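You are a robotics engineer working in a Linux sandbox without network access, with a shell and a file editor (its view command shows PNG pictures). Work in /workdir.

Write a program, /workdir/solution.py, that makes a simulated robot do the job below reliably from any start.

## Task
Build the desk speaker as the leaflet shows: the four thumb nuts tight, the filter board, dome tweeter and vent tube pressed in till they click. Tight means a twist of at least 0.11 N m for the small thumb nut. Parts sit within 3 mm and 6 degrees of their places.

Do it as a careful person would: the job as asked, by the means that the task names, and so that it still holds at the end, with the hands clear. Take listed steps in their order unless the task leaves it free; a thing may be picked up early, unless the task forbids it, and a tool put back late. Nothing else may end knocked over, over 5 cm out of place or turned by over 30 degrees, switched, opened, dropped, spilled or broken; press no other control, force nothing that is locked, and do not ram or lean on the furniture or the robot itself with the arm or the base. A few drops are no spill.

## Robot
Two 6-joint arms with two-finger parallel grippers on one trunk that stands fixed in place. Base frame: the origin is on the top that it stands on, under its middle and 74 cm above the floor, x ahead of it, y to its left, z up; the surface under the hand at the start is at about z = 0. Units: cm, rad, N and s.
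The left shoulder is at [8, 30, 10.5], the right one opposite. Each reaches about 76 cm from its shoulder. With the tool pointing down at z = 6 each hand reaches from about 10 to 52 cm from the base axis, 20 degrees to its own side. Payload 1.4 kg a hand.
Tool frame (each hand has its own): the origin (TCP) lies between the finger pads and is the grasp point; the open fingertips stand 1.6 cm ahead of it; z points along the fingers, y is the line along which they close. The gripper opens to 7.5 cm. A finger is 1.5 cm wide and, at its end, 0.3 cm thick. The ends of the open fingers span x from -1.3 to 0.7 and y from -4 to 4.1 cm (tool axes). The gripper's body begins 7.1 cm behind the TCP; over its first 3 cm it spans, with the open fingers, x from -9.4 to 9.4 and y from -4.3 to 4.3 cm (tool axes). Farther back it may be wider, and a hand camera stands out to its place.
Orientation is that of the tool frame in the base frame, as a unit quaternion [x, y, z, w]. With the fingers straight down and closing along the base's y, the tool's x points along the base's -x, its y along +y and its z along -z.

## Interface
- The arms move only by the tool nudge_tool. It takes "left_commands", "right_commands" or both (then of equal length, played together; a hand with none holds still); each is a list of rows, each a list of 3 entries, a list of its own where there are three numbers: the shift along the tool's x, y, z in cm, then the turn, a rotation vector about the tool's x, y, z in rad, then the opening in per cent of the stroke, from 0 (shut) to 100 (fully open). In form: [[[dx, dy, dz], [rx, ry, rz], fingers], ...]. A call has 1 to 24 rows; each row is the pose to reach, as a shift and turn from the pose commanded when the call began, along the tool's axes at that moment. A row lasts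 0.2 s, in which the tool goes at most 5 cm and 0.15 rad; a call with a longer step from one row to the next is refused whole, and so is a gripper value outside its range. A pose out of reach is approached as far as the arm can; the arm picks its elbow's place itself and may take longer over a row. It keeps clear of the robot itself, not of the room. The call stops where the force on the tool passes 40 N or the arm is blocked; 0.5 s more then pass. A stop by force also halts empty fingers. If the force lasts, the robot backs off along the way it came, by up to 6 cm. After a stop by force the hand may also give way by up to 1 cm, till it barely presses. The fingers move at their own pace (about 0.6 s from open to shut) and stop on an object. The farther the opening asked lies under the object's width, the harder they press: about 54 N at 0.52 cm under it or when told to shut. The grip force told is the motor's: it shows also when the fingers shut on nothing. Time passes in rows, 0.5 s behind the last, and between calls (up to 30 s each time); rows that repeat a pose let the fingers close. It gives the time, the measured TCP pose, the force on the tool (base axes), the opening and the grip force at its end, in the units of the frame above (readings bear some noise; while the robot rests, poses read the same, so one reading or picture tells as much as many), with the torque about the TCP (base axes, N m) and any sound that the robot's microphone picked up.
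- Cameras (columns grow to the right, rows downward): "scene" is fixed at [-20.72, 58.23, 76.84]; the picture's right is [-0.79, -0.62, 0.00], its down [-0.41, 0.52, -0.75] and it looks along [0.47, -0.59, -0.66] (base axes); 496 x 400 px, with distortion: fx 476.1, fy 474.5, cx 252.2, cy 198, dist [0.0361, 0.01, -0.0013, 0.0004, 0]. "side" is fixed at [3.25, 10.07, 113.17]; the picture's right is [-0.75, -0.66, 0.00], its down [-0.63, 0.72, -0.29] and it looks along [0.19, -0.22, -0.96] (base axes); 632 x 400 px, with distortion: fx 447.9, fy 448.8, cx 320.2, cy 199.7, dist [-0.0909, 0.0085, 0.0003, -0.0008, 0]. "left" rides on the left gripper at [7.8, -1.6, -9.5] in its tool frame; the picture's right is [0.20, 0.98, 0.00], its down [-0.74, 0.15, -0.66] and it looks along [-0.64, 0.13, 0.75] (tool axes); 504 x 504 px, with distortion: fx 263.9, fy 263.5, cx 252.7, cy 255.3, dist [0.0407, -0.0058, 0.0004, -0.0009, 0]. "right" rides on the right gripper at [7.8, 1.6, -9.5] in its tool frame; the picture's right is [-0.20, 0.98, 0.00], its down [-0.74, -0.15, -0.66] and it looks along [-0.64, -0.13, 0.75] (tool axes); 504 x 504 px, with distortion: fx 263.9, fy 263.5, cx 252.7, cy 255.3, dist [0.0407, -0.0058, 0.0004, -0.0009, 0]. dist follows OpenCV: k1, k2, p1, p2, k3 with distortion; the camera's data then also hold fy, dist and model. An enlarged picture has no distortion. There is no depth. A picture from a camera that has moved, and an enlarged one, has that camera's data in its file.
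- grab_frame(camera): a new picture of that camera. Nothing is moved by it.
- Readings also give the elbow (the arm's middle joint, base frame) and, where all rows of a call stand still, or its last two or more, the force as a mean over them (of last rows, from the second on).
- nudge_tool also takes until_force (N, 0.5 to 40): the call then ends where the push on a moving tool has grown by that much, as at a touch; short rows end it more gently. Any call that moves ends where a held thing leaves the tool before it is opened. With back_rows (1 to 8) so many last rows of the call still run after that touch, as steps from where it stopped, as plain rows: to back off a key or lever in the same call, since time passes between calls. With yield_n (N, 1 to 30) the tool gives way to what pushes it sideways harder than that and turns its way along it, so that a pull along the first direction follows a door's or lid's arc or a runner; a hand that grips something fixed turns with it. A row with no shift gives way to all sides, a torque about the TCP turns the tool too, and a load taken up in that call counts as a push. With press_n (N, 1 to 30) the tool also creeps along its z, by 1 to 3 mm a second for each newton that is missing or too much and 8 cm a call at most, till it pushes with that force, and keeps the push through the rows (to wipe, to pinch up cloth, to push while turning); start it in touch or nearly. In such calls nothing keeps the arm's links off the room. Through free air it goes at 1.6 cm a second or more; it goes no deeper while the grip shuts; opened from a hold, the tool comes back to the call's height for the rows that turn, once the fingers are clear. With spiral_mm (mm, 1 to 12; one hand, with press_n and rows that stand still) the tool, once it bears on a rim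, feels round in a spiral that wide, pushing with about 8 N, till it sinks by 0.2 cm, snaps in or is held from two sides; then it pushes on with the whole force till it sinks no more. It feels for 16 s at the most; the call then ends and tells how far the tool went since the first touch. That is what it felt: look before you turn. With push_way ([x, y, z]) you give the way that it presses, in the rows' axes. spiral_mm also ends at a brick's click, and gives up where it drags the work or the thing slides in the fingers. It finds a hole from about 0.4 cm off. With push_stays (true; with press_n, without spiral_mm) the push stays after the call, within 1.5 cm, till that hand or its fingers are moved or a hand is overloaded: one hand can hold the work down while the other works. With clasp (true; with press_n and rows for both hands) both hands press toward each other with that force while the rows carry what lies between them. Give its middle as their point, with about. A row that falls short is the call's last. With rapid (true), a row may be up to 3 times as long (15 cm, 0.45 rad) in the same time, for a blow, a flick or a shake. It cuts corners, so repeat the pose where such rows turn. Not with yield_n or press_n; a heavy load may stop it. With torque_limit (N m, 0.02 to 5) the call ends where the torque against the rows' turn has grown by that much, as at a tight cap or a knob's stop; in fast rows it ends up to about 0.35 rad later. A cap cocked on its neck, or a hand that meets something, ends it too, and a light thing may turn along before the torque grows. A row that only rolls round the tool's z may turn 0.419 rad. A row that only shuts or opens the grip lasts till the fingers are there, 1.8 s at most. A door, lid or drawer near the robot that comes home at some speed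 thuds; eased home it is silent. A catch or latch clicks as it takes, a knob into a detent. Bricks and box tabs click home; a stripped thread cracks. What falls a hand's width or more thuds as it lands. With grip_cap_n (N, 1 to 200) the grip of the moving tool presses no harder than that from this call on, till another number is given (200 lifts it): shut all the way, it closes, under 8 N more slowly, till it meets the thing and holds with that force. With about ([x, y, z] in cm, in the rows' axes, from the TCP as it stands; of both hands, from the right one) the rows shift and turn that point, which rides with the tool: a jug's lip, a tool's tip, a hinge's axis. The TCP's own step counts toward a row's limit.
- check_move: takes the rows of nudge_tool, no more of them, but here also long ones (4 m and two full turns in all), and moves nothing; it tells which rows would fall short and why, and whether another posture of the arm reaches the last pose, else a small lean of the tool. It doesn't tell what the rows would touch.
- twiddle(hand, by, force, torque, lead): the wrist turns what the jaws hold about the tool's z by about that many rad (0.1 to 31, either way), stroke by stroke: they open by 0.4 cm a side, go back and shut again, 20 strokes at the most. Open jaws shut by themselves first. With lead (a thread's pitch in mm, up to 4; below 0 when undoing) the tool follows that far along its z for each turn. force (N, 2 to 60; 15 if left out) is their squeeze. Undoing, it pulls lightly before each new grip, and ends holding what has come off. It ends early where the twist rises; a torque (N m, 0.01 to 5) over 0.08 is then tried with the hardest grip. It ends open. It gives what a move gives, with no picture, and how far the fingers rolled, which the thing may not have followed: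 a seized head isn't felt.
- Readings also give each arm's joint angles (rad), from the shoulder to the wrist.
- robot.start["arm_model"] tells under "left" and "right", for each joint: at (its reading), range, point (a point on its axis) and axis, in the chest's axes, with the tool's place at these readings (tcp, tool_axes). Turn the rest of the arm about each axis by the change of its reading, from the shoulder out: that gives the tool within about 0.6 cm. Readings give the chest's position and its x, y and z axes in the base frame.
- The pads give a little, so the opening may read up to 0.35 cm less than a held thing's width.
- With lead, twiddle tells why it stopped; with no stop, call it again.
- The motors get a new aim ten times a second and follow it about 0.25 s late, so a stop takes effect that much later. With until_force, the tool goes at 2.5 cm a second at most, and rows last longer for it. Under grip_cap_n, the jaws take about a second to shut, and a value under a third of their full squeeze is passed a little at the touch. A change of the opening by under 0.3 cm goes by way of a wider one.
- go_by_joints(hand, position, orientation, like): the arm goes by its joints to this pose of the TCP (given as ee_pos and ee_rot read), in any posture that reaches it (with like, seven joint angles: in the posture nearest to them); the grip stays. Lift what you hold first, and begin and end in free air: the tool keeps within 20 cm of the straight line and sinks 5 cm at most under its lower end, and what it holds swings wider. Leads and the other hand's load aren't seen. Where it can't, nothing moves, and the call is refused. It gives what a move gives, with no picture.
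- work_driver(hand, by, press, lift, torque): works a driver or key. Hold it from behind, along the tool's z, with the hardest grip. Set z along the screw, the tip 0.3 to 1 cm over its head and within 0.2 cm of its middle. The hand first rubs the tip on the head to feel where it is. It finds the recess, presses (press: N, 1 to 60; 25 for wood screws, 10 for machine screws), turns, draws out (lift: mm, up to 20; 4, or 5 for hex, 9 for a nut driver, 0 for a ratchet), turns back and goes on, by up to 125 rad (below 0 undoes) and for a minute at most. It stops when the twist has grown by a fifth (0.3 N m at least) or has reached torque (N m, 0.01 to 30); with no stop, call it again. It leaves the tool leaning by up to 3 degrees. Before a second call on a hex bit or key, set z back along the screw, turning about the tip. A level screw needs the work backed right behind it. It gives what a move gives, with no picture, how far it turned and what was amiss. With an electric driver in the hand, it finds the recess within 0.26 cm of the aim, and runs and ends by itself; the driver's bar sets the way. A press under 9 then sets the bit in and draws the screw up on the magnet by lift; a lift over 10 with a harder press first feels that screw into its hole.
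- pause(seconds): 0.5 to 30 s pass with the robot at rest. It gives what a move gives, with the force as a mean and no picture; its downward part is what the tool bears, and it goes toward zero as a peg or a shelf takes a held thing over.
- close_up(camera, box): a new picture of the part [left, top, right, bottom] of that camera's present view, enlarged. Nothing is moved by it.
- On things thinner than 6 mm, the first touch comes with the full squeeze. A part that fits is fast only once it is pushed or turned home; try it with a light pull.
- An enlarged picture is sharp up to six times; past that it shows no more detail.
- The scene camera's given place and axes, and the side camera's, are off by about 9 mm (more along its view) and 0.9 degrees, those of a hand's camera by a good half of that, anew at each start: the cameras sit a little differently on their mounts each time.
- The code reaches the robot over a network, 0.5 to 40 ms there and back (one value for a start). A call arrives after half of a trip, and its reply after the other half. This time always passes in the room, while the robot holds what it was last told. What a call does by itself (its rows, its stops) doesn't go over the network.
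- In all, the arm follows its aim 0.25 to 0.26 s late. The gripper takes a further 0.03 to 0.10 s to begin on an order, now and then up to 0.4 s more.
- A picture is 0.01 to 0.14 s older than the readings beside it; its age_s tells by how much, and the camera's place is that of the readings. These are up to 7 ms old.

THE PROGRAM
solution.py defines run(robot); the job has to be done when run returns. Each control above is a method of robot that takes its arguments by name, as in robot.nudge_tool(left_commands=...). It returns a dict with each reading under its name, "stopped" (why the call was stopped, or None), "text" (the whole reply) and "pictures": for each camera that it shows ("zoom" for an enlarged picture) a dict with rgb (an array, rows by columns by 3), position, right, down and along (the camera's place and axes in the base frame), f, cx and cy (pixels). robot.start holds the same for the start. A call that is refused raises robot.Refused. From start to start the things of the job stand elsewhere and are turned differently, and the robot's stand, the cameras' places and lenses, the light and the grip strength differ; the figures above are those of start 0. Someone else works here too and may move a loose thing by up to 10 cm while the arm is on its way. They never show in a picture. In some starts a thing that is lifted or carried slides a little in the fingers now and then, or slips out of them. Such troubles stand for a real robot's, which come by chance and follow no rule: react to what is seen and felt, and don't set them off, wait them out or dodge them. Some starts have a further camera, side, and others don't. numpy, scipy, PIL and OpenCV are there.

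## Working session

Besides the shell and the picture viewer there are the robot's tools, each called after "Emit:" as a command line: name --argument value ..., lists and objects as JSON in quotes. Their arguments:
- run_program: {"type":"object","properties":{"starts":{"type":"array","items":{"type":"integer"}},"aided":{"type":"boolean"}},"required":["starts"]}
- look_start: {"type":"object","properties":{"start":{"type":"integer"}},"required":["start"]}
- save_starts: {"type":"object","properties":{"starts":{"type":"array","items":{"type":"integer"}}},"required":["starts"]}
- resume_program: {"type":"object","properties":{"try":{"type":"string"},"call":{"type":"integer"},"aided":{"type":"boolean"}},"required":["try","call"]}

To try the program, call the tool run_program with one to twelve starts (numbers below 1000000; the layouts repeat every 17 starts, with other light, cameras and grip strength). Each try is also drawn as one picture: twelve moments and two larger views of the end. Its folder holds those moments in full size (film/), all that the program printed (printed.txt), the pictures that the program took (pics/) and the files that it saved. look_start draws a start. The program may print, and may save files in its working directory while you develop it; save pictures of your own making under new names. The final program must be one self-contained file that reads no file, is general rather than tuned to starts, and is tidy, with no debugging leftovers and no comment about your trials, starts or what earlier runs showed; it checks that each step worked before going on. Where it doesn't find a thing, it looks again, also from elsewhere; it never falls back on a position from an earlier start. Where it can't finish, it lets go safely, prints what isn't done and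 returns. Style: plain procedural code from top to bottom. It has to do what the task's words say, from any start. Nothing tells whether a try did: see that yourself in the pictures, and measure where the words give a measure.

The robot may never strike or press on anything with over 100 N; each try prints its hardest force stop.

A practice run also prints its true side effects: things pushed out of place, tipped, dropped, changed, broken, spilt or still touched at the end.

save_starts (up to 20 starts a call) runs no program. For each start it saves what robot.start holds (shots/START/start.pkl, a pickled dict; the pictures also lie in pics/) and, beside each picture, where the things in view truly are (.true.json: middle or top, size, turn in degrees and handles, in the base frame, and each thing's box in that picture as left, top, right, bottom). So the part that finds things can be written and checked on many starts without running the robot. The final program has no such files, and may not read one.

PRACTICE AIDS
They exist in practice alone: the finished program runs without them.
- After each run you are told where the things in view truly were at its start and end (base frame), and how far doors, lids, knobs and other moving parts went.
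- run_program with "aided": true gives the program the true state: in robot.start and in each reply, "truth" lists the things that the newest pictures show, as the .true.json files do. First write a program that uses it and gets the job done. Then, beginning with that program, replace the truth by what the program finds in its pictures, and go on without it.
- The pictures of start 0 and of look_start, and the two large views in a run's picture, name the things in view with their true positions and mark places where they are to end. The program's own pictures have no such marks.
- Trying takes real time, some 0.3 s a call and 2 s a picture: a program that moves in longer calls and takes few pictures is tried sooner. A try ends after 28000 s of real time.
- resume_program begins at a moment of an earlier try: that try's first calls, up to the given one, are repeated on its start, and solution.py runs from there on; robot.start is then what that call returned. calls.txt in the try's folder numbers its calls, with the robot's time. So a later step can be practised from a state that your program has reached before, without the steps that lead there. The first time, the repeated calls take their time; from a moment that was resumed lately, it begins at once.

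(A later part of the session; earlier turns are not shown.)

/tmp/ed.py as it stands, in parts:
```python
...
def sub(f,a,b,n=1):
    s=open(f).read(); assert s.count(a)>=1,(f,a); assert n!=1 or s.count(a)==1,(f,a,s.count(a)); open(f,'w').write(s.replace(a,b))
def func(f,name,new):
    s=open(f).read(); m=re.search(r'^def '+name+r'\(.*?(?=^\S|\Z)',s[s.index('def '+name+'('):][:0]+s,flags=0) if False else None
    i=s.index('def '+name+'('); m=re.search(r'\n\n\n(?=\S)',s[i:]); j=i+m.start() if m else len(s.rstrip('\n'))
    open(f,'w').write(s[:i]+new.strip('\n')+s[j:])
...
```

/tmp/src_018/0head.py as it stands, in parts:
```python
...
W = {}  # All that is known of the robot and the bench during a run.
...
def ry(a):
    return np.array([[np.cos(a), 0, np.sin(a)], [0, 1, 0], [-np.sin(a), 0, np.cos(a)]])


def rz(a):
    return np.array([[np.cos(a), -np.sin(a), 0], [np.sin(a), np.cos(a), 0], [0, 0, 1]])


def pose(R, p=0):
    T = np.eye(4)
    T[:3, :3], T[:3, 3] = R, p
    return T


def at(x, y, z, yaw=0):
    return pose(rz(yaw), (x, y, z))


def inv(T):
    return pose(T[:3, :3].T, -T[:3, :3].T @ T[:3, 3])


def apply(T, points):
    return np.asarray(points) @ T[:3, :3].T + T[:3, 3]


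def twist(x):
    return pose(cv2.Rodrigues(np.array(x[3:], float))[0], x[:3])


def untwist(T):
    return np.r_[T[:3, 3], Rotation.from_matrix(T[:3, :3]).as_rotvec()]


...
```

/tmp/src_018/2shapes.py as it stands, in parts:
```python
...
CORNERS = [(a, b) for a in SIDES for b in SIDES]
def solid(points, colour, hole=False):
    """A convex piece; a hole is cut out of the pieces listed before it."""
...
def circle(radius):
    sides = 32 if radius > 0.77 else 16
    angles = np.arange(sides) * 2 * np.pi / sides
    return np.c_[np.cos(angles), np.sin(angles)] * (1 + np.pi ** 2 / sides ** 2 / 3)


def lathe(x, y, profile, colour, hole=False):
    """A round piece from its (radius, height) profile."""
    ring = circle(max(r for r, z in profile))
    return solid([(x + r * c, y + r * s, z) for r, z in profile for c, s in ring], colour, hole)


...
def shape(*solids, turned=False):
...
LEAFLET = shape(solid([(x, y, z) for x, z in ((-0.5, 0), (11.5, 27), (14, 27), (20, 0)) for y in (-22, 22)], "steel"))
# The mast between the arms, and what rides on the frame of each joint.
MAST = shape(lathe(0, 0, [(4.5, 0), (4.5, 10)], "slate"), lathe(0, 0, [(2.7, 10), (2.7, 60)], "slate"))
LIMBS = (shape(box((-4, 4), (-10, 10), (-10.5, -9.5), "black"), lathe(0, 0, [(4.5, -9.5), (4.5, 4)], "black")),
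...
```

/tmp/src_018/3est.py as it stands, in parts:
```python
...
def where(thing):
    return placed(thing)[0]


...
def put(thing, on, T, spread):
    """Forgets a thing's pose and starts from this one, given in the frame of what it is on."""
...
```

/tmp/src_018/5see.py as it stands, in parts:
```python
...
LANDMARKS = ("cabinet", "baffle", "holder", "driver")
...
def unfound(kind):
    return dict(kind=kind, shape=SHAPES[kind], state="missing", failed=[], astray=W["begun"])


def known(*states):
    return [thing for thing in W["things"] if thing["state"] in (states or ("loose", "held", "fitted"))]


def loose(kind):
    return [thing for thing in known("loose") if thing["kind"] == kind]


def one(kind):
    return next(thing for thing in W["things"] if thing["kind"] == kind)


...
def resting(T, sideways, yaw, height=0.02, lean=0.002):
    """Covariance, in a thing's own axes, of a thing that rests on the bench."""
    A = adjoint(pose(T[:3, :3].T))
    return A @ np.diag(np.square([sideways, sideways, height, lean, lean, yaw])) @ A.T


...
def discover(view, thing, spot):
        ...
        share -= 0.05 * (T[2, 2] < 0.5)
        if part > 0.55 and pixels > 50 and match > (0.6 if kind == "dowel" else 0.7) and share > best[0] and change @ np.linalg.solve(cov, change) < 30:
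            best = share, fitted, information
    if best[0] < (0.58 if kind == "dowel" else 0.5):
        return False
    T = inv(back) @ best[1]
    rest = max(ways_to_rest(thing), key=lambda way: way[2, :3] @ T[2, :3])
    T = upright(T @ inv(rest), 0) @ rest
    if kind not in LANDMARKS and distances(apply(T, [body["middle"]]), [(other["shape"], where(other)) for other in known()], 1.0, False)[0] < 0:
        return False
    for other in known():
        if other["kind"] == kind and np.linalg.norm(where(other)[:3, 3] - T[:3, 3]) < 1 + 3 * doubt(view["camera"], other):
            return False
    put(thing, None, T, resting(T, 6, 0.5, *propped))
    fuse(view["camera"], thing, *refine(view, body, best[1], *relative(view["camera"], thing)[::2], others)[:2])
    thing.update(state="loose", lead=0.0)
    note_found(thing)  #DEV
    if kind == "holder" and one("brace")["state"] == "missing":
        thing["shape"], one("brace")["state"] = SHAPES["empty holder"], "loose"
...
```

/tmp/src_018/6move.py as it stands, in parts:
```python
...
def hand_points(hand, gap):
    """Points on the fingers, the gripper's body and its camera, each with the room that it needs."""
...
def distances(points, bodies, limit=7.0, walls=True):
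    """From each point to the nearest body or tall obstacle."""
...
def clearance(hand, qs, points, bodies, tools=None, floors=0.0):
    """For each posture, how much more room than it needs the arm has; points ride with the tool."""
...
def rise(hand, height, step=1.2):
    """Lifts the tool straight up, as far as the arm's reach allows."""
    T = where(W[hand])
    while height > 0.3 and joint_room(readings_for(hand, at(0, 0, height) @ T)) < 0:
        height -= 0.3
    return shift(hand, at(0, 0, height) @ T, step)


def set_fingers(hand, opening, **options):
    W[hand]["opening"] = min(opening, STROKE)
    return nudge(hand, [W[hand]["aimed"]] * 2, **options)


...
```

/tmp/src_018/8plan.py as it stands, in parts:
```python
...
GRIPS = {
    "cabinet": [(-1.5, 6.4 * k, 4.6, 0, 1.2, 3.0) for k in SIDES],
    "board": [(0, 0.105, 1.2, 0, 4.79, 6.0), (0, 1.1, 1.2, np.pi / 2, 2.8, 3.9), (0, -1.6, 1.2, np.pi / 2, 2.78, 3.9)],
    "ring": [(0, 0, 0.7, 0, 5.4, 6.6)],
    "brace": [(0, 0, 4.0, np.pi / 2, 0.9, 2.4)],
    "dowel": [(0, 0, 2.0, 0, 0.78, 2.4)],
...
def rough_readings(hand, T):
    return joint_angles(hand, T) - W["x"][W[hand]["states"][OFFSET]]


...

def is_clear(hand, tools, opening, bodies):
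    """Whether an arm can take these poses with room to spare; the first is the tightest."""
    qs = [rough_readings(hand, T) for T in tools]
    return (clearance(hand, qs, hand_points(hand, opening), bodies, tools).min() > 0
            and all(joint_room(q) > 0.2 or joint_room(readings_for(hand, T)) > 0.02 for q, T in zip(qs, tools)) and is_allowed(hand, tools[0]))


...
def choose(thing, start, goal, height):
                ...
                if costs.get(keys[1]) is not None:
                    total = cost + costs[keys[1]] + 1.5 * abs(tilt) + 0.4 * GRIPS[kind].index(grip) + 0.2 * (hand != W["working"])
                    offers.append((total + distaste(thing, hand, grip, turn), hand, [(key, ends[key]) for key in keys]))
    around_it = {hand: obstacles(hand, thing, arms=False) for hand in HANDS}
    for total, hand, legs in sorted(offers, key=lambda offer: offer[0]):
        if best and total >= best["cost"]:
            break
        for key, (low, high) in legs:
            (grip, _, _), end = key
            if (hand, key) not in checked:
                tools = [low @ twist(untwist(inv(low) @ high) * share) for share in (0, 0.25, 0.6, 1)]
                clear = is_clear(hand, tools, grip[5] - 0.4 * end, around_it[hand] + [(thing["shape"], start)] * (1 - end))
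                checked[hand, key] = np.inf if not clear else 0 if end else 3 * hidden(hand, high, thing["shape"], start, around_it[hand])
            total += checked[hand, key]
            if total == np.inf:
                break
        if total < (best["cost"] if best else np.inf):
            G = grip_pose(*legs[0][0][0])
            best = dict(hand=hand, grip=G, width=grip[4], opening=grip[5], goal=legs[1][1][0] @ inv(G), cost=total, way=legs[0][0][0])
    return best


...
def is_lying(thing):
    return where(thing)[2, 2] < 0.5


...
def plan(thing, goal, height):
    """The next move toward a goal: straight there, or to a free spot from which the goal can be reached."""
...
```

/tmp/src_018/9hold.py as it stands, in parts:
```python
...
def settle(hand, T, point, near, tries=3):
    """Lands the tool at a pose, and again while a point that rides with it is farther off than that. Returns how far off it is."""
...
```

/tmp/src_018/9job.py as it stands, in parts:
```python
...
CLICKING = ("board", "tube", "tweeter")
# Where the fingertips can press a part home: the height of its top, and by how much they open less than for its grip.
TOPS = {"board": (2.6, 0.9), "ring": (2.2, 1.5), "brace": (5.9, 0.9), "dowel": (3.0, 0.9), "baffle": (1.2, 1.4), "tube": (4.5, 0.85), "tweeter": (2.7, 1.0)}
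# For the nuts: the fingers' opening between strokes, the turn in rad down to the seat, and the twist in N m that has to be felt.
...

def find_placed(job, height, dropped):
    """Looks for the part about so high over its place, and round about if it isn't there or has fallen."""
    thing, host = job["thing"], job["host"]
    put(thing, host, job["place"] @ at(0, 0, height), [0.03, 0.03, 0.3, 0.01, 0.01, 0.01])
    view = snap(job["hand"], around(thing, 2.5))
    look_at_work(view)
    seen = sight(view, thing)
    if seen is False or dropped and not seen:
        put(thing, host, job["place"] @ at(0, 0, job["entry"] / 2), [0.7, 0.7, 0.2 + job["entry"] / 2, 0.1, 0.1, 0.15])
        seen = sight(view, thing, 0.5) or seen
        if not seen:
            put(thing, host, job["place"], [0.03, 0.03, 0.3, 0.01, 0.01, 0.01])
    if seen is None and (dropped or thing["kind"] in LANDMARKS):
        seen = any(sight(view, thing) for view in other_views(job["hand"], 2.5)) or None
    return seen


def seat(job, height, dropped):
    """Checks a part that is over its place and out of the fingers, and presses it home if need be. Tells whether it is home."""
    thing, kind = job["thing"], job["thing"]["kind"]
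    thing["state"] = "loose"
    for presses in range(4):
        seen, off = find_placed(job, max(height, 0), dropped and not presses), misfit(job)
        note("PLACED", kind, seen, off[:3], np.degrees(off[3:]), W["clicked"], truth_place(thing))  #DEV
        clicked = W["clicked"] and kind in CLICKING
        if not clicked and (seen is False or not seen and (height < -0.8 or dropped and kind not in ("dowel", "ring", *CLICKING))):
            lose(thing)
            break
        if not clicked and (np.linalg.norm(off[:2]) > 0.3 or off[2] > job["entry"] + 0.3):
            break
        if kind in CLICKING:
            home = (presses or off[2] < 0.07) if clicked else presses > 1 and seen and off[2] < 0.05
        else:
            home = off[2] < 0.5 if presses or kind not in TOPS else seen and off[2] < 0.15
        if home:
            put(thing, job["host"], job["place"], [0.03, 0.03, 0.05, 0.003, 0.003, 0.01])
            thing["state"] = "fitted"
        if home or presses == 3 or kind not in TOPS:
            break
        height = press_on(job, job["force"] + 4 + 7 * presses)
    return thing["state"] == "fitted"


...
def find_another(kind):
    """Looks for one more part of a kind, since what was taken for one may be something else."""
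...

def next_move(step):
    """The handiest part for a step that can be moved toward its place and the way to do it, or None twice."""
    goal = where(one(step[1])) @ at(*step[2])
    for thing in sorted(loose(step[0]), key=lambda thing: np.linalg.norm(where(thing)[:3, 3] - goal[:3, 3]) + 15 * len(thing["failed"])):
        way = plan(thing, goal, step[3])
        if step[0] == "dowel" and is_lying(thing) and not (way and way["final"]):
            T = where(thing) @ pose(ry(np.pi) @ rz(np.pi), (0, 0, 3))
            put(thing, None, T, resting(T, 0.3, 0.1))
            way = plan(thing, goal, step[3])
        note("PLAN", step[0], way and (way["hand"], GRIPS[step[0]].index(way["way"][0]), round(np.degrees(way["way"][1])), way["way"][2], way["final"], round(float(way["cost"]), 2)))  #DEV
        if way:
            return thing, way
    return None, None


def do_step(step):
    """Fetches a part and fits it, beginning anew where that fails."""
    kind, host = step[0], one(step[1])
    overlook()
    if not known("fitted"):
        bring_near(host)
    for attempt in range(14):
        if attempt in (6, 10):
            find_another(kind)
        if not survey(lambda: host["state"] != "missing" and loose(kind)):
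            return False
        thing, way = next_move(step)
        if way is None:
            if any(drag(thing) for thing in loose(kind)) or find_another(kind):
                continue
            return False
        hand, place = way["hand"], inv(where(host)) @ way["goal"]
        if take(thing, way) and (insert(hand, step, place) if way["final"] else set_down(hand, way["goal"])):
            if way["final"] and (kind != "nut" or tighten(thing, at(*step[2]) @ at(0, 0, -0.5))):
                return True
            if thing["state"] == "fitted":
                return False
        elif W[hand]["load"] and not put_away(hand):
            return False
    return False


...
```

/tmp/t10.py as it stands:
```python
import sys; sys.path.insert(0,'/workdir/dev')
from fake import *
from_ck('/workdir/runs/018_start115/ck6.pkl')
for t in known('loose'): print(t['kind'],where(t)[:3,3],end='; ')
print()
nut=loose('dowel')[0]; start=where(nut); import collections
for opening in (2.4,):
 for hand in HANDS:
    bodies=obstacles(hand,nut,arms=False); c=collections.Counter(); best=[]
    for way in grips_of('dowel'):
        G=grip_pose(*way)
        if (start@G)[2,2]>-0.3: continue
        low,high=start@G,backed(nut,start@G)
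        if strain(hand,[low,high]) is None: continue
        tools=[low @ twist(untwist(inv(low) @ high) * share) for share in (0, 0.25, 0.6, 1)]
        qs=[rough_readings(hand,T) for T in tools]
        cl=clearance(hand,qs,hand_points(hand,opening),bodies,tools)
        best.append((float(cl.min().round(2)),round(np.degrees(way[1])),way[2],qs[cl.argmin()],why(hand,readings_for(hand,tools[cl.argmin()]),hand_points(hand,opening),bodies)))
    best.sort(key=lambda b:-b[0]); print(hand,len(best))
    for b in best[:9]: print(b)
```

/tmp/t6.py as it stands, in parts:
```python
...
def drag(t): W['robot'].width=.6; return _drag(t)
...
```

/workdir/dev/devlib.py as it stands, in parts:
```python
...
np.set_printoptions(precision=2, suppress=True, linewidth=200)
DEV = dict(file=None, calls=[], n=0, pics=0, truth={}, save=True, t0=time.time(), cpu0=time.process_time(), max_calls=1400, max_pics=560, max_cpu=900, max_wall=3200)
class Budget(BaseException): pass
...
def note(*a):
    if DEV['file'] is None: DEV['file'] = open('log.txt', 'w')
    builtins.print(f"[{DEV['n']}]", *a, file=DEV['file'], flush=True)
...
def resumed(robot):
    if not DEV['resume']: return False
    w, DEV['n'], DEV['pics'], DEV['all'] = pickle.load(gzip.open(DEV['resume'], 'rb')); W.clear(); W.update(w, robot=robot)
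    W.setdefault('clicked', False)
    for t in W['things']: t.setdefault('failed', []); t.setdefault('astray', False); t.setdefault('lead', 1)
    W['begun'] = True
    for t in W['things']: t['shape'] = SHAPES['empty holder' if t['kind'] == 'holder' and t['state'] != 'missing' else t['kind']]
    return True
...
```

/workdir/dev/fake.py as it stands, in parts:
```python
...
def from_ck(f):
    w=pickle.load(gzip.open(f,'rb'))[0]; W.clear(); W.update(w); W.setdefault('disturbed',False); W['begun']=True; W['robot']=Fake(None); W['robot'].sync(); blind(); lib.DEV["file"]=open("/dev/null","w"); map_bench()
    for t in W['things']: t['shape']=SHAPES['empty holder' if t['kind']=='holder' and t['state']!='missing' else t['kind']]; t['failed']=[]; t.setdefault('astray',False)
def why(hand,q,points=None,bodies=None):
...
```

View /tmp/a.png

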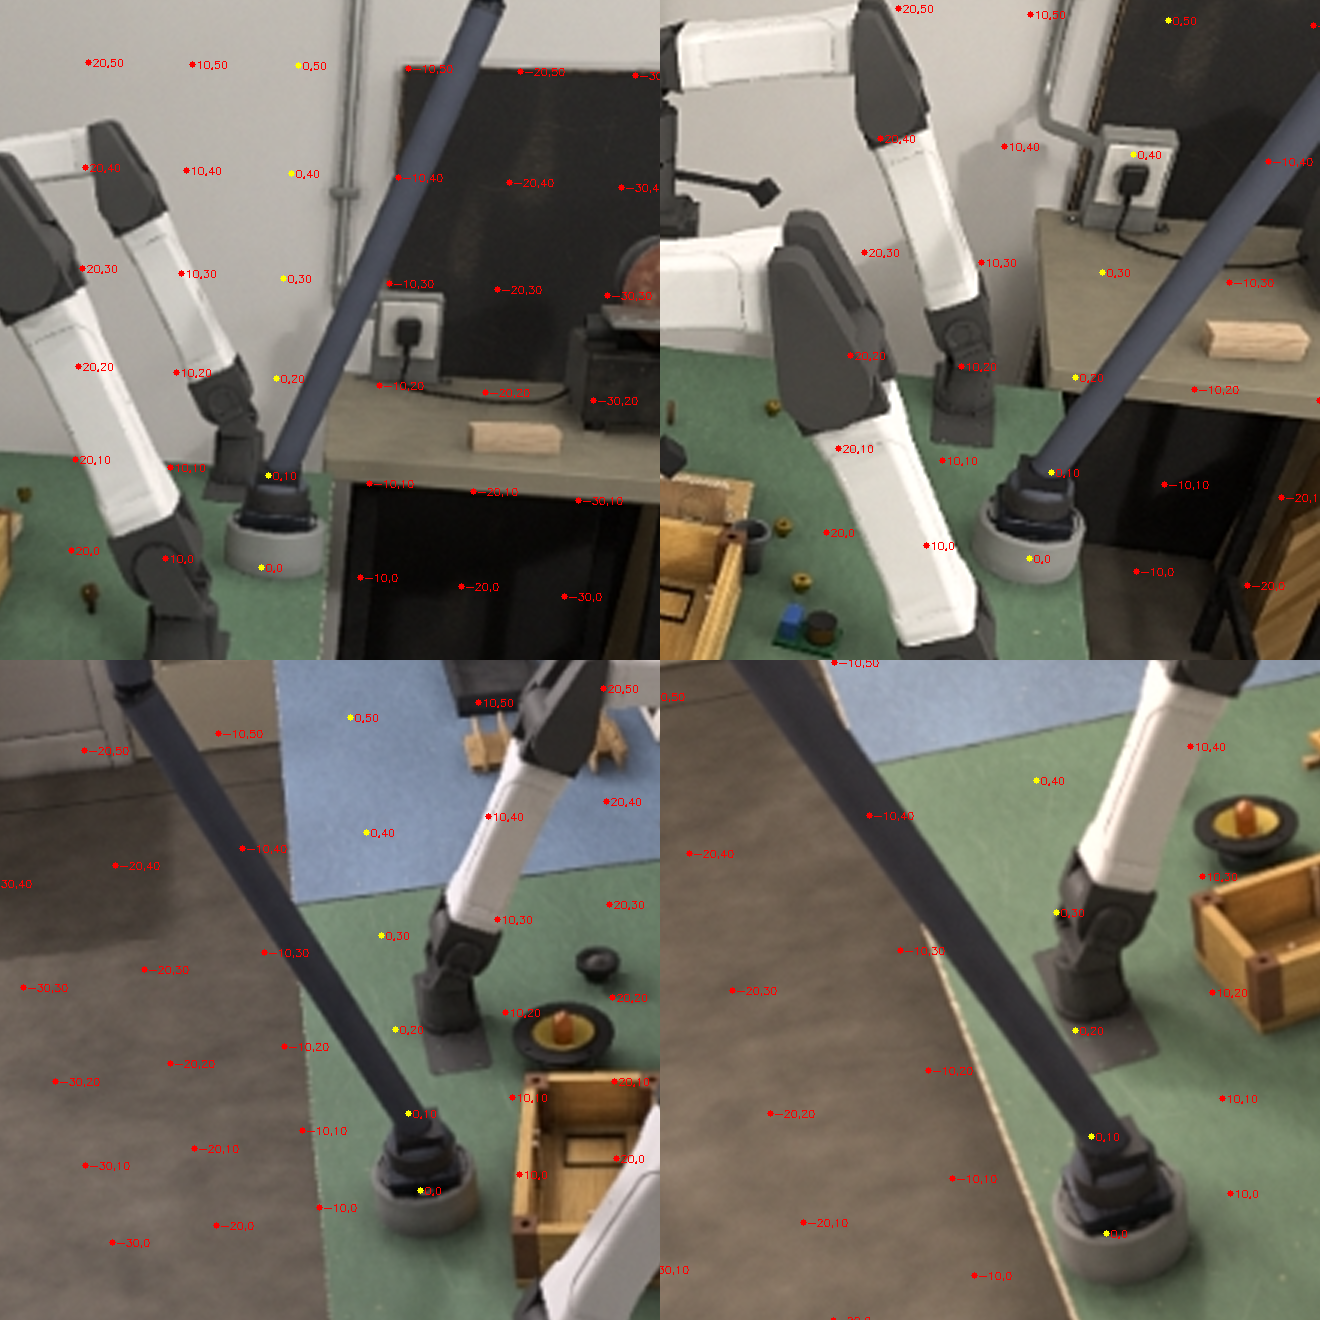

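```bash
cd /workdir; cat > /tmp/e1.py <<'E'
exec(open('/tmp/ed.py').read())
sub('2shapes.py','''# The mast between the arms, and what rides on the frame of each joint.
MAST = shape(lathe(0, 0, [(4.5, 0), (4.5, 10)], "slate"), lathe(0, 0, [(2.7, 10), (2.7, 60)], "slate"))''',
'''# The mast between the arms, which leans back, and what rides on the frame of each joint.
MAST = shape(lathe(0, 0, [(4.5, 0), (4.5, 10)], "slate"),
             solid([(x + 3.2 * c, 3 * s, z) for x, z in ((0, 10), (-18, 61)) for c, s in circle(1)], "slate"))''')
# dowels are felt for, not pressed
sub('9job.py',' "dowel": (3.0, 0.9),','')
sub('9job.py','''def find_placed(job, height, dropped):''','''def feel_for(job):
    """Shuts the fingers where the part should stand. Tells whether they met it."""
    hand, way = job["hand"], job["thing"]["way"]
    settle(hand, where(job["host"]) @ job["place"] @ at(0, 0, 0.25) @ way["grip"], (0, 0, 1.2), 0.12, 2)
    gap = set_fingers(hand, 0)[hand + "_finger_gap"]
    note("FEEL", gap)  #DEV
    set_fingers(hand, way["opening"] - 0.4)
    rise(hand, job["high"])
    return abs(gap - way["width"]) < 0.45


def find_placed(job, height, dropped):''')
sub('9job.py','''    if seen is None and (dropped or thing["kind"] in LANDMARKS):
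''','''    if thing["kind"] == "dowel" and (seen is False or dropped and not seen):
        return feel_for(job)
    if seen is None and (dropped or thing["kind"] in LANDMARKS):
''')
sub('9job.py','kind not in ("dowel", "ring", *CLICKING))','kind not in ("ring", *CLICKING))')
# tight tier
sub('8plan.py','''def is_clear(hand, tools, opening, bodies):
    """Whether an arm can take these poses with room to spare; the first is the tightest."""
    qs = [rough_readings(hand, T) for T in tools]
    return (clearance(hand, qs, hand_points(hand, opening), bodies, tools).min() > 0
''','''def is_clear(hand, tools, opening, bodies, cramped=False):
    """Whether an arm can take these poses, with room to spare unless the place is cramped; the first is the tightest."""
    qs, points = [rough_readings(hand, T) for T in tools], hand_points(hand, opening)
    if cramped:
        points[:, 3] = np.where(points[:, 2] > -7, 0.5 * points[:, 3], -0.2)
    return (clearance(hand, qs, points, bodies, tools).min() > 0
''')
sub('8plan.py','''            (grip, _, _), end = key
            if (hand, key) not in checked:
                tools = [low @ twist(untwist(inv(low) @ high) * share) for share in (0, 0.25, 0.6, 1)]
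                clear = is_clear(hand, tools, grip[5] - 0.4 * end, around_it[hand] + [(thing["shape"], start)] * (1 - end))
''','''            (grip, _, _), end = key
            opening = min(grip[5], grip[4] + 0.85) if thing["cramped"] else grip[5]
            if (hand, key) not in checked:
                tools = [low @ twist(untwist(inv(low) @ high) * share) for share in (0, 0.25, 0.6, 1)]
                clear = is_clear(hand, tools, opening - 0.4 * end, around_it[hand] + [(thing["shape"], start)] * (1 - end), thing["cramped"])
''')
sub('8plan.py','opening=grip[5], goal','opening=opening, goal')
sub('5see.py','failed=[], astray=W["begun"])','failed=[], cramped=False, astray=W["begun"])')
func('9job.py','next_move','''
def next_move(step, cramped):
    """The handiest part for a step that can be moved toward its place, and the way to do it; None if there is none."""
    goal = where(one(step[1])) @ at(*step[2])
    for thing in sorted(loose(step[0]), key=lambda thing: np.linalg.norm(where(thing)[:3, 3] - goal[:3, 3]) + 15 * len(thing["failed"])):
        thing["cramped"] = cramped
        way = plan(thing, goal, step[3])
        if step[0] == "dowel" and is_lying(thing) and not (way and way["final"]):
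            T = where(thing) @ pose(ry(np.pi) @ rz(np.pi), (0, 0, 3))
            put(thing, None, T, resting(T, 0.3, 0.1))
            way = plan(thing, goal, step[3])
        note("PLAN", step[0], way and (way["hand"], GRIPS[step[0]].index(way["way"][0]), round(np.degrees(way["way"][1])), way["way"][2], way["final"], round(float(way["cost"]), 2)), cramped * "cramped")  #DEV
        if way:
            return thing, way
    return None
''')
sub('9job.py','''        thing, way = next_move(step)
        if way is None:
            if any(drag(thing) for thing in loose(kind)) or find_another(kind):
                continue
            return False
        hand, place''','''        move = next_move(step, False)
        if not move and any(drag(thing) for thing in loose(kind)):
            continue
        move = move or next_move(step, True)
        if not move:
            if find_another(kind):
                continue
            return False
        thing, way = move
        hand, place''')
sub('5see.py','''    if kind not in LANDMARKS and distances(apply(T, [body["middle"]]), [(other["shape"], where(other)) for other in known()], 1.0, False)[0] < 0:
        return False
''','''    middle = apply(T, body["middle"]) + [(0.6 * a, 0.6 * b, 0) for a, b in CORNERS]
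    if kind not in LANDMARKS and np.median(distances(middle, [(other["shape"], where(other)) for other in known()], 1.0, False)) < 0:
        return False
''')
sub('../dev/fake.py',"t['failed']=[];","t['failed']=[]; t['cramped']=False;")
sub('../dev/devlib.py',"t.setdefault('lead', 1)","t.setdefault('lead', 1); t.setdefault('cramped', False)")
sub('../dev/devlib.py',"max_wall=3200","max_wall=4200")
E
python3 /tmp/e1.py && python3 dev/build.py lib && python3 /tmp/t10.py 2>&1 | cut -c1-250; (timeout 250 python3 /tmp/t6.py 018_start115 6 13 &  timeout 250 python3 /tmp/t9.py 018_start121; wait) | cut -c1-600; grep -h "PLAN\|no route\|explore" /tmp/fake_018_start115.txt | head -30
```

```text
cabinet [33.13 24.26 -0.03]; baffle [ 73.5  -17.66   1.19]; holder [24.28 -4.82  0.02]; driver [55.4  15.65  0.16]; tweeter [70.18 -5.27 -0.05]; tube [ 20.13 -18.95   0.03]; nut [30.84 -7.22 -0.03]; nut [30.22  3.31 -0.04]; nut [ -1.37 -25.58   0.  ]
left 201
(-1.31, 56, 22, array([2.25, 0.5 , 1.71, 1.15, 2.54, 1.83]), [(-1.3, 'tool', 'floor', array([-20.,   3.,  -1.])), (-0.5, 'tool', 0, array([-5.,  0., 15.]))])
(-1.59, 56, 21, array([2.25, 0.29, 2.01, 0.69, 2.55, 1.37]), [(-1.6, 'tool', 0, array([-4., -0., 15.])), (-1.3, 'tool', 'floor', array([-17.,   7.,  -1.]))])
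(-1.76, -24, 21, array([1.67, 0.75, 1.28, 1.39, 1.26, 0.82]), [(-1.8, 'tool', 0, array([-2., -2., 17.])), (1.6, 'arm', 0, array([ 3., -1., 31.]))])
(-1.76, -39, 22, array([1.55, 0.8 , 1.35, 1.4 , 1.01, 0.9 ]), [(-1.8, 'tool', 0, array([-1., -3.,  8.])), (1.9, 'tool', 'floor', array([-5., -3.,  2.]))])
(-1.84, -32, 22, array([1.58, 0.72, 1.41, 1.31, 1.1 , 0.97]), [(-1.8, 'tool', 0, array([-2., -3.,  8.])), (1.2, 'arm', 0, array([  4., -10.,  12.]))])
(-1.98, 48, 22, array([2.2 , 0.43, 1.7 , 1.13, 2.41, 1.72]), [(-2.0, 'tool', 0, array([-4., -1., 17.])), (-0.6, 'arm', 0, array([-14.,   3.,  29.]))])
(-2.29, -24, 10, array([ 2.23,  0.41,  1.72,  1.08,  1.99, -1.44]), [(-2.3, 'tool', 0, array([-5., -0., 19.])), (0.0, 'arm', 0, array([-14.,   4.,  29.]))])
(-2.36, 0, 22, array([1.79, 0.44, 1.64, 1.07, 1.58, 1.25]), [(-2.2, 'tool', 0, array([-3., -1., 16.])), (-1.9, 'arm', 0, array([-1., -3., 29.]))])
(-2.37, -8, 22, array([1.73, 0.48, 1.55, 1.17, 1.45, 1.18]), [(-2.4, 'tool', 0, array([-3., -1., 17.])), (-0.0, 'arm', 0, array([-0., -8., 17.]))])
right 214
(0.97, 44, 3, array([2.32, 0.06, 2.21, 0.85, 2.3 , 1.53]), [(1.0, 'tool', 0, array([-6., -3., 15.])), (1.7, 'tool', 'floor', array([-15., -14.,   3.]))])
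(0.93, 44, 4, array([ 2.3 , -0.1 ,  2.37,  0.59,  2.26,  1.15]), [(0.9, 'tool', 0, array([-4., -4., 15.])), (1.7, 'tool', 'floor', array([-12., -16.,   3.]))])
(0.86, -39, 12, array([ 2.36,  0.65,  1.64,  1.37,  1.98, -0.66]), [(0.9, 'tool', 0, array([-4., -4., 16.])), (1.9, 'tool', 'floor', array([-6., -3.,  2.]))])
(0.82, 48, 2, array([2.35, 0.25, 2.03, 1.15, 2.33, 1.95]), [(0.8, 'tool', 'floor', array([-17., -11.,   2.])), (1.5, 'tool', 0, array([-6., -3., 15.]))])
(0.82, 48, 3, array([2.36, 0.08, 2.21, 0.87, 2.37, 1.59]), [(0.8, 'tool', 'floor', array([-15., -14.,   2.])), (1.8, 'tool', 0, array([-7., -3., 15.]))])
(0.82, 48, 4, array([ 2.35, -0.1 ,  2.4 ,  0.57,  2.33,  1.19]), [(0.8, 'tool', 'floor', array([-12., -16.,   2.])), (1.7, 'tool', 0, array([-4., -5.,  3.]))])
(0.82, 48, 5, array([ 2.3 , -0.26,  2.56,  0.3 ,  2.21,  0.8 ]), [(0.8, 'tool', 'floor', array([ -9., -18.,   2.])), (1.1, 'tool', 0, array([-3., -5., 10.]))])
(0.77, -32, 11, array([ 2.27,  0.64,  1.48,  1.49,  1.83, -0.54]), [(0.8, 'tool', 0, array([-7., -4., 21.])), (1.4, 'arm', 0, array([-13.,  -8.,  32.]))])
(0.63, 44, 2, array([2.31, 0.21, 2.04, 1.11, 2.27, 1.87]), [(0.6, 'tool', 0, array([-6., -3., 15.])), (1.7, 'tool', 'floor', array([-17., -11.,   3.]))])
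121 L2 [] boa5 rin6 bra0 dow0 [('cabinet', 'l', [33.0, 24.0]), ('baffle', 'l', [74.0, -18.0]), ('holder', 'l', [24.0, -5.0]), ('driver', 'l', [55.0, 16.0]), ('brace', 'f', [35.0, 24.0]), ('ring', 'f', [29.0, 24.0]), ('tweeter', 'l', [70.0, -5.0]), ('tube', 'l', [20.0, -19.0]), ('board', 'f', [39.0, 24.0]), ('nut', 'l', [31.0, -7.0]), ('nut', 'l', [30.0, 3.0]), ('nut', 'l', [-1.0, -26.0]), ('nut', 'l', [11.0, 9.0]), ('dowel', 'f', [23.0, 18.0]), ('dowel', 'f', [43.0, 18.0]), ('dowel', 'l', [-6.0, -5.0]), ('dowel', 'f', [23.0, 30.0])]
dow13 dow2 dow1 baf2 dow1 dri1 nut2 nut2 nut2 nut9 
baf!!48 dri23 
[4] PLAN dowel ('right', 0, 40, 4, False, 1.97) 
[5] explore 1.0 9
[11] explore 1.0 16
[18] PLAN dowel ('left', 0, 8, 20, True, 0.77) 
[31] PLAN baffle ('right', 2, 40, 12, False, 2.85) 
[43] PLAN baffle ('left', 1, 8, 0, True, 1.64) 
[56] PLAN driver ('left', 0, 24, 23, True, 1.14) 
[69] PLAN nut ('left', 0, 0, 21, True, 0.42) 
[97] PLAN nut ('left', 0, 0, 19, True, 0.42) 
[125] PLAN nut ('left', 0, 8, 20, True, 0.61) 
[153] PLAN nut None 
[157] PLAN nut ('right', 0, -24, 7, False, 1.69) cramped
[158] explore 1.0 8
[163] explore 1.0 6
[170] PLAN nut ('left', 0, 0, 16, True, 0.61) 
```

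```bash
cd /workdir; dev/sum.sh 018 | cut -c1-900
```

```text
103 BEGIN ,,,,,,....|0:l8ep+|1:l24sep+|2:l0eep+!+|3:l8 dropped(TEST-dowel)  lost(dowel) l8 lost(dowel) .l56ep?!? lost(dowel) l0 HELDUP e HELDUP e HELDUP e HELDUP e HELDUP e HELDUP e HELDUP e HELDUP esl8*ss MOVED(cabinet) seeeeeeeesl24s HELDUP e HELDUP e HELDUP e HELDUP e HELDUP e HELDUP e HELDUP e HELDUP es.NOPLANl0s HELDUP e HELDUP e HELDUP e HELDUP e HELDUP e HELDUP e HELDUP e HELDUP esNOPLANl0 HELDUP e HELDUP e HELDUP e HELDUP e HELDUP e HELDUP e HELDUP e HELDUP essNOPLANl0s HELDUP  HELDUP e HELDUP e HELDUP e HELDUP e HELDUP e HELDUP e HELDUP e HELDUP esNOPLANl0 HELDUP e HELDUP e HELDUP e HELDUP e HELDUP e HELDUP e HELDUP e HELDUP es... lost(dowel) .s,... lost(tube) NOPLANNOPLANl64 MAKEWAY(right) s*s HELDUP eeeeeeee*ssNOPLANNOPLANl64*eeeeeeee*sNOPLANNOPLANl0 HELDUP e HELDUP e HELDUP e HELDUP e HELDUP e HELDUP ee SLID(dowel) essNOPLANNOPLANl0eeeee || t=1519.2 calls [945] rss 215 cpu 15
105 BEGIN ,,,,,,|0:r16sep?|1:r0ep?!?|2:r0ep+!+|3:r0ep+|4:r0ep+|5:r8sep+|6:r8ep+|7:l8sep+|8:l8sep+|9:r0ep+[r-8 4.5]ttT|10:r0ep?[r0 3.8]tttT|11:r0ep+[r-8 4.3]tttT|12:r0sep+[r16 3.0]ttT|13:r8sssl24sep+|14:l0ep+s || t=974.3 calls [503] rss 202 cpu 109 wall 2383
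106 BEGIN ,,,,,,..|0:l0*eep?|1:r16>sl8sep+|2:l0eeeep+!+|3:l8 lost(dowel) .l90>s lost(dowel) .....s,l24ep+|4:l24eeeeep+|5:r24ssseep+|6:NOPLAN DRAG(none) .....l-8ssep+|7:l44 dropped(baffle)  lost(baffle) .l36s SLID(baffle) sep+|8:l0ssep+|9:l0sep+[l-8 4.5]ttT|10:l0ep+[l0 4.2]ttT|11:l0 MOVED(nut) l0 lost(nut) l-8*ep+[l-8 4.5]ttT|12:l24eeep+[l0 4.2]ttT|13:l0 dropped(TEST-tube)  lost(tube) ...,..,l40l-39ss lost(tube) l64s**ep+!+|14:l0**ep+s || t=1320.0 calls [667] rss 205 cpu 204 wall 2842
108 BEGIN ,,,,,s,s.|0:r32>r0ssep+|1:r24 lost(ring) r40>s*l8*seps+|2:r0ssep+|3:r0ep+|4:r8ep+|5:r16sep+|6:r16ep+|7:l8ssseep+|8:l16ssep+|9:r0ep+[r0 4.2]ttT|10:r0ep+[r0 4.2]tttT|11:r8*eep+[r0 4.1]tttT|12:r8ssep+[r0 4.2]ttttT|13:r24ep+|14:l0ep+!+ || t=1049.1 calls [543] rss 203 cpu 116 wall 2506
110 BEGIN ,,,,,s,s...|0:r8>sl0ep?|1:l24sep+|2:l0ep+!+|3:l0ep+|4:l0ep+|5:l0ep+|6:l16ep+|7:l8ssep+|8:l0sep+|9:l0ep+[l0 4.2]ttT|10:l0sep+[l-8 4.3]ttT|11:l32seeep+[l0 4.2]tttT|12:l32ssep+[l0 4.2]ttT|13:l8ep+|14:l0eps+!+s || t=996.9 calls [518] rss 197 cpu 107 wall 2363
111 BEGIN ~,,,,,s,s.|0:l0> MAKEWAY(right) ssl16ssep+|1:r0>**l0 MAKEWAY(right) ssep+|2:r-24s*ep?!?|3:l0ep+|4:l8 MAKEWAY(right) sep+|5:l-16**ep+|6:l8 MAKEWAY(right) ep+|7:l32>sssl8ssep+|8:l8ssep+|9:l0sep+[l-8 4.6]ttT|10:l16ep+[l-8 4.5]tttT|11:l24 MAKEWAY(right) ep+[l0 1.6]ttT|12:l32 MAKEWAY(right) eep+[l0 4.3]tttT|13:l16ep+|14:l24ep+!+ || t=1109.9 calls [581] rss 208 cpu 136 wall 2587
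113 BEGIN ,,,,,,...|0:r16>l0sseep?|1:r24>l8sep+|2:l0eeeep+!+|3:l0ep+|4:l0ep+|5:l8ep+|6:l8ep+|7:l16sep+|8:l0sep+|9:l0ep+[l-8 4.5]tttT|10:l0sssep+[l0 4.2]tttT|11:l0sep+[l-8 4.5]tttT|12:l16sep+[l-8 4.3]tttT|13:l0ep+!+|14:l0sep+ || t=1005.5 calls [532] rss 201 cpu 114 wall 2426
114 BEGIN ,,,,,,..|0:r16ssep+|1:l24ep+|2:l0eeeeeeeel0ep+!+|3:l0ep+|4:l8ep+|5:l16ep+|6:r44ssep+|7:l24seep+|8:l0sssep+|9:l0ep+[l0 4.3]ttT|10:l16sep+[l-8 4.3]ttT|11:l16eeeeeeeesl0ep?[l-8 4.5]ttT|12:l36seep+[l0 4.2]ttT|13:l0ep+|14:l0sep+ || t=1141.4 calls [617] rss 196 cpu 120 wall 2615
115 BEGIN ~,,,,,,........,..|0: BRING s*sssr0>sl16 MOVED(cabinet) ep?|1:l0*s*ep+|2:l0 MAKEWAY(right) seep+!+|3:l0ep+|4:l16ep?!?|5:l36 MAKEWAY(right) seep+|6:l-39**~l-39**~l-39**~l-39**l-39l-39............*********. MAKEWAY(left) ~ MAKEWAY(left) ~,,l-39l-39l-39l-39...............l-39**l-39*s**~*** SLID(dowel) l8ep+|7:r40>ssssl8sep+|8:l24ssseeeeeeee*ssl0sssep+|9:l0sep+[l0 4.3]ttT|10:l0ep+[l0 4.3]ttT|11:l8ep+[l-8 4.3]ttT|12:NOPLAN DRAG(none) .......,......***. FAILED(12) |13:l24 MAKEWAY(right) s*sep+!+|14:NOPLAN DRAG sl36s || t=1617.7 calls [884] rss 225 cpu 386 wall 3201
116 BEGIN ,,,,, lost(tweeter) ,..|0:l8s dropped(board)  lost(board) . lost(dowel) .l8seep+|1:l0s MOVED(ring) ep+|2:l0eep+!+|3:l0ep+|4:NOPLANl32ep+|5:NOPLANr48sseps+|6:NOPLAN DRAG(none) .......,..,.,.,s, FAILED(6) |7:l16sep+|8:l0ssep+|9:l-8ep+[l-8 4.5]tttT|10:l0ep+[l-8 4.6]ttT|11:l16sep+[l-8 4.5]tttT|12:r44>sl0ep+[l-8 4.5]tttT|13:l8ep+|14:l0ep+ || t=1025.2 calls [521] rss 208 cpu 141 wall 2440
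117 BEGIN ,,,,,,......|0:l0ep+|1:l24sep+|2:l0eep+!+|3:l0ep+|4:l0ep+|5:l32ep+|6:l40ep?!? lost(dowel) .,..,....,.**s,,.,,,..,,,., FAILED(6) |7:l16>sssl8sssep+|8:l0sep+|9:l0ep+[l-8 4.6]ttT|10:l16sep+[l-8 2.1]ttT|11:l36eeeeeeeel0sep+[l-8 4.5]tttT|12:l40ep+[l-8 4.5]ttT|13:l0ep+!+|14:l0ssep+ || t=1221.8 calls [638] rss 211 cpu 168 wall 2711
121 BEGIN ,,,,,,...|0: BRING  BRING  BRING s*ssr-24>* dropped(board)  lost(board) .r-8>**l0sep+|1:r-8>**l0sep+|2:l0ep+!+|3:l0ep+|4:l-16* lost(dowel) l8 MAKEWAY(right) **ep?!?|5:l24*ep+|6:l44l-24*l44*l-24* lost(dowel) l-32*r36>s*.......NOPLANl0sep+|7:r24>ssl8sssep+|8:NOPLAN DRAG s lost(driver) .l40ss*seeeeeeeessl0sep+|9:l0ep+[l0 4.3]tttT|10:l0ep+[l-8 4.7]ttT|11:l24 MAKEWAY(right) sseeep+[l0 4.2]ttT|12:l36sep+[l-8 4.5]ttT|13:l24ep+|14:NOPLAN DRAG sNOPLAN DRAG sr36>s SLID(tweeter)  SLID(tweeter) l0s || t=1587.1 calls [867] rss 211 cpu 233 wall 3201
```

```bash
cd /workdir; grep -v "nudge_tool\|settle" /tmp/fake_018_start121.txt | cut -c1-170 | sed -n '1,400p' | grep -n "PLAN\|BRING\|route\|blocked\|DRAG" | head -50
```

```text
1:[0] BRING ('left', 0, array([30., 27.,  0.]))
7:[13] PLAN board ('left', 2, 0, 0, True, 2.14) 
9:[13] goal blocked [ 0.85 -1.62]
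30:[44] PLAN ring ('right', 0, -16, 0, False, 1.14) 
36:[56] PLAN ring ('left', 0, 0, 14, True, 0.66) 
43:[70] PLAN brace ('left', 0, 0, 0, True, 0.76) 
49:[82] PLAN dowel ('left', 0, 0, 20, True, 0.37) 
58:[97] PLAN dowel ('left', 0, -16, 0, True, 1.38) 
66:[109] PLAN dowel ('left', 0, 16, 20, True, 0.78) 
72:[121] PLAN dowel ('left', 0, 24, 20, True, 0.99) 
80:[134] PLAN baffle None 
81:[134] DRAG baffle False
82:[134] PLAN baffle None cramped
83:[134] PLAN driver None 
84:[134] DRAG driver ('left', array([-15.36,  -4.48,  -0.  ]))
98:[155] PLAN driver None 
99:[155] DRAG driver None
100:[155] PLAN driver ('right', 0, 48, 1, True, 2.03) cramped
112:[175] PLAN nut None 
118:[180] PLAN nut None 
126:[187] PLAN nut None 
133:[193] PLAN nut None 
134:[193] DRAG nut False
135:[193] DRAG nut False
136:[193] DRAG nut False
137:[193] DRAG nut False
143:[198] PLAN nut None cramped
149:[203] PLAN nut None cramped
157:[210] PLAN nut None cramped
```

```bash
cd /workdir; ent(){ awk -v a="CHECKPOINT step $2 " -v b="CHECKPOINT step $(($2+1)) " 'index($0,a){p=1} index($0,b){p=0} p' runs/018_start$1/log.txt | grep "PLAN\|ENTER\|PUSH\|SLID\|PLACED\| held " | cut -c1-150 | head -${3:-30}; }; ent 117 11 26; echo; ent 114 11 26; echo; ent 121 8 24
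```

```text
[433] PLAN nut ('left', 0, 36, 21, True, 1.39)
[443] fit left pic166 nut held share 0.75 col 0.98 blur 8.1 d [ 0.06 -0.05  0.16] [-0.1 -0.3 -0. ]
[443] fit left pic166 nut held share 0.75 col 0.98 blur 29.8 d [ 0.06 -0.05  0.16] [-0.1 -0.3 -0. ]
[446] fit left pic168 nut held share 0.49 col 0.93 blur 3.3 d [-0.01  0.    0.01] [-0.   0.1  0. ]
[446] fit left pic168 nut held share 0.51 col 0.92 blur 32.0 d [-0.03  0.02  0.02] [-0.2 -0.  -0. ]
[448] fit left pic169 nut held share 0.67 col 0.93 blur 2.3 d [-0.01  0.01  0.  ] [ 0.  -0.1 -0. ]
[450] ENTER nut 0 [ 0.17 -0.24 -0.03] [-0.91 -0.62  0.13]
[453] fit left pic170 nut held share 0.60 col 0.95 blur 2.3 d [-0.01  0.01  0.01] [-0.1 -0.2 -0. ]
[453] fit left pic170 nut held share 0.61 col 0.94 blur 23.5 d [-0.03  0.02  0.02] [-0.1 -0.3  0. ]
[455] ENTER nut 1 [ 0.01 -0.02 -0.1 ] [-0.36 -0.36  0.02]
[459] fit left pic172 nut held share 0.66 col 0.96 blur 2.3 d [-0.  0.  0.] [0.1 0.1 0. ]
[461] ENTER nut 2 [ 0.17 -0.31 -0.04] [-0.83 -0.53  0.1 ]
[464] fit left pic173 nut held share 0.65 col 0.93 blur 2.3 d [-0.  0.  0.] [0.1 0.  0. ]
[466] ENTER nut 3 [ 0.2  -0.14 -0.02] [-0.99 -0.85 -0.08]
[469] fit left pic174 nut held share 0.58 col 0.94 blur 2.3 d [-0. -0.  0.] [-0.1 -0.1  0. ]
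[469] fit left pic174 nut held share 0.35 col 0.94 blur 23.5 d [ 0.34 -0.27 -0.24] [ 3.1  3.6 -0.1]
[472] ENTER nut 4 [ 0.11 -0.3  -0.02] [-0.97 -0.73 -0.04]
[476] fit left pic176 nut held share 0.61 col 0.94 blur 2.3 d [-0.  0.  0.] [-0.  -0.1  0. ]
[476] fit left pic176 nut held share 0.60 col 0.94 blur 23.5 d [-0.01  0.01  0.01] [-0.1 -0.1  0. ]
[479] ENTER nut 5 [ 0.19 -0.15 -0.03] [-0.95 -0.75  0.18]
[482] fit left pic177 nut held share 0.62 col 0.96 blur 2.3 d [-0.  0.  0.] [-0. -0.  0.]
[482] fit left pic177 nut held share 0.62 col 0.96 blur 23.5 d [-0.01  0.01  0.01] [-0.1 -0.1  0. ]
[486] ENTER nut 6 [ 0.29 -0.1  -0.02] [-0.97 -0.79  0.08]
[489] fit left pic178 nut held share 0.55 col 0.93 blur 2.3 d [-0.01  0.    0.  ] [-0. -0.  0.]
[489] fit left pic178 nut held share 0.56 col 0.93 blur 23.5 d [-0.01  0.01  0.01] [0. 0. 0.]
[491] ENTER nut 7 [ 0.05  0.01 -0.04] [-0.71 -0.26 -0.22]

[415] PLAN nut ('left', 0, 16, 20, True, 0.81)
[423] fit left pic151 nut held share 0.73 col 0.94 blur 7.8 d [ 0.04 -0.05  0.02] [ 0.  -0.2 -0. ]
[423] fit left pic151 nut held share 0.73 col 0.94 blur 28.3 d [ 0.04 -0.05  0.01] [-0.  -0.2 -0. ]
[426] fit left pic153 nut held share 0.59 col 0.93 blur 3.0 d [-0.03  0.03  0.03] [ 0.2  0.1 -0. ]
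[426] fit left pic153 nut held share 0.36 col 0.91 blur 29.7 d [-0.13  0.15  0.13] [ 3.9  2.4 -0. ]
[428] fit left pic154 nut held share 0.56 col 0.95 blur 2.2 d [-0.01  0.    0.01] [-0.1 -0.1 -0. ]
[428] fit left pic154 nut held share 0.58 col 0.95 blur 21.9 d [-0.02  0.01  0.02] [-0. -0.  0.]
[431] ENTER nut 0 [-0.   -0.04 -0.2 ] [-0.13 -0.03  0.  ]
[434] fit left pic155 nut held share 0.59 col 0.94 blur 2.2 d [-0.01  0.01  0.01] [0.  0.1 0. ]
[434] fit left pic155 nut held share 0.62 col 0.94 blur 21.9 d [-0.03  0.03  0.03] [0.1 0.1 0. ]
[436] ENTER nut 1 [ 0.03 -0.08  0.05] [-0.45 -0.22  0.  ]
[440] fit left pic157 nut held share 0.60 col 0.94 blur 2.2 d [-0.  0.  0.] [-0. -0.  0.]
[440] fit left pic157 nut held share 0.62 col 0.94 blur 22.0 d [-0.  0.  0.] [-0. -0.  0.]
[442] ENTER nut 2 [ 0.11 -0.01  0.06] [-0.65 -0.54  0.03]
[445] fit left pic158 nut held share 0.60 col 0.95 blur 2.2 d [-0. -0. -0.] [-0. -0.  0.]
[445] fit left pic158 nut held share 0.61 col 0.95 blur 22.0 d [-0. -0. -0.] [-0.  0.  0.]
[448] ENTER nut 3 [ 0.06 -0.05  0.06] [-0.45 -0.34 -0.05]
[451] fit left pic159 nut held share 0.60 col 0.96 blur 2.2 d [-0.01  0.01  0.  ] [0. 0. 0.]
[451] fit left pic159 nut held share 0.62 col 0.96 blur 22.0 d [-0.01  0.01  0.01] [0.1 0.  0. ]
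[454] ENTER nut 4 [ 0.07 -0.02  0.05] [-0.55 -0.33  0.14]
[458] fit left pic161 nut held share 0.62 col 0.95 blur 2.2 d [-0.  0.  0.] [ 0.1 -0.  -0. ]
[460] ENTER nut 5 [ 0.28 -0.13  0.09] [-0.85 -0.6   0.07]
[463] fit left pic162 nut held share 0.61 col 0.95 blur 2.2 d [-0.  0.  0.] [ 0. -0. -0.]
[463] fit left pic162 nut held share 0.62 col 0.94 blur 22.0 d [-0.  0. -0.] [-0. -0. -0.]
[465] ENTER nut 6 [ 0.04 -0.08  0.05] [-0.43 -0.31 -0.1 ]
[468] fit left pic163 nut held share 0.59 col 0.95 blur 2.2 d [ 0. -0. -0.] [-0. -0.  0.]

[478] PLAN driver None
[495] PLAN driver ('left', 0, 40, 23, True, 1.71)
[505] fit left pic148 driver held share 0.47 col 0.78 blur 2.3 d [-0.05  0.02  0.06] [ 0.2  0.2 -0.1]
[505] fit left pic148 driver held share 0.30 col 0.82 blur 7.8 d [ 0.23 -0.01  0.09] [0.6 2.4 0.4]
[508] fit left pic150 driver held share 0.30 col 0.59 blur 0.9 d [-0.03  0.    0.01] [ 0.1  0.3 -0. ]
[508] fit left pic150 driver held share 0.17 col 0.63 blur 8.0 d [ 0.13 -0.05  0.03] [0.5 3.  0. ]
[511] fit left pic151 driver held share 0.32 col 0.67 blur 0.8 d [-0.  0. -0.] [0. 0. 0.]
[511] fit left pic151 driver held share 0.23 col 0.70 blur 7.5 d [ 0.19 -0.06  0.02] [0.4 2.6 0. ]
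[513] ENTER driver 0 [ 0.08 -0.1  -0.1 ] [-0.52 -0.25 -0.01]
[516] fit left pic152 driver held share 0.35 col 0.68 blur 0.8 d [-0.  0. -0.] [0. 0. 0.]
[516] fit left pic152 driver held share 0.25 col 0.70 blur 7.5 d [ 0.21 -0.06  0.03] [ 0.4  2.5 -0. ]
[519] ENTER driver 1 [ 0.09 -0.07 -0.1 ] [-0.35 -0.28 -0.06]
[523] fit left pic154 driver held share 0.36 col 0.68 blur 0.8 d [ 0.  0. -0.] [ 0. -0. -0.]
[523] fit left pic154 driver held share 0.24 col 0.71 blur 7.5 d [ 0.19 -0.06  0.02] [ 0.4  2.6 -0. ]
[525] ENTER driver 2 [ 0.14 -0.01 -0.12] [-0.44 -0.69 -0.05]
[528] fit left pic155 driver held share 0.35 col 0.70 blur 0.8 d [ 0. -0. -0.] [0. 0. 0.]
[528] fit left pic155 driver held share 0.24 col 0.71 blur 7.5 d [ 0.18 -0.06  0.02] [ 0.4  2.6 -0. ]
[531] ENTER driver 3 [ 0.02 -0.21  0.04] [-0.91 -0.56 -0.01]
[534] fit left pic156 driver held share 0.34 col 0.66 blur 0.8 d [-0.01  0.01  0.  ] [ 0.1  0.2 -0. ]
[534] fit left pic156 driver held share 0.25 col 0.69 blur 7.5 d [ 0.17 -0.05  0.03] [ 0.5  2.8 -0. ]
[536] ENTER driver 4 [ 0.04 -0.11 -0.08] [ 0.01 -0.33 -0.46]
[540] fit left pic158 driver held share 0.33 col 0.65 blur 0.8 d [-0.  0.  0.] [-0. -0. -0.]
[540] fit left pic158 driver held share 0.23 col 0.67 blur 7.5 d [ 0.15 -0.05  0.03] [ 0.4  2.7 -0. ]
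[543] ENTER driver 5 [ 0.13 -0.02 -0.14] [-0.17 -0.23 -0.23]
```

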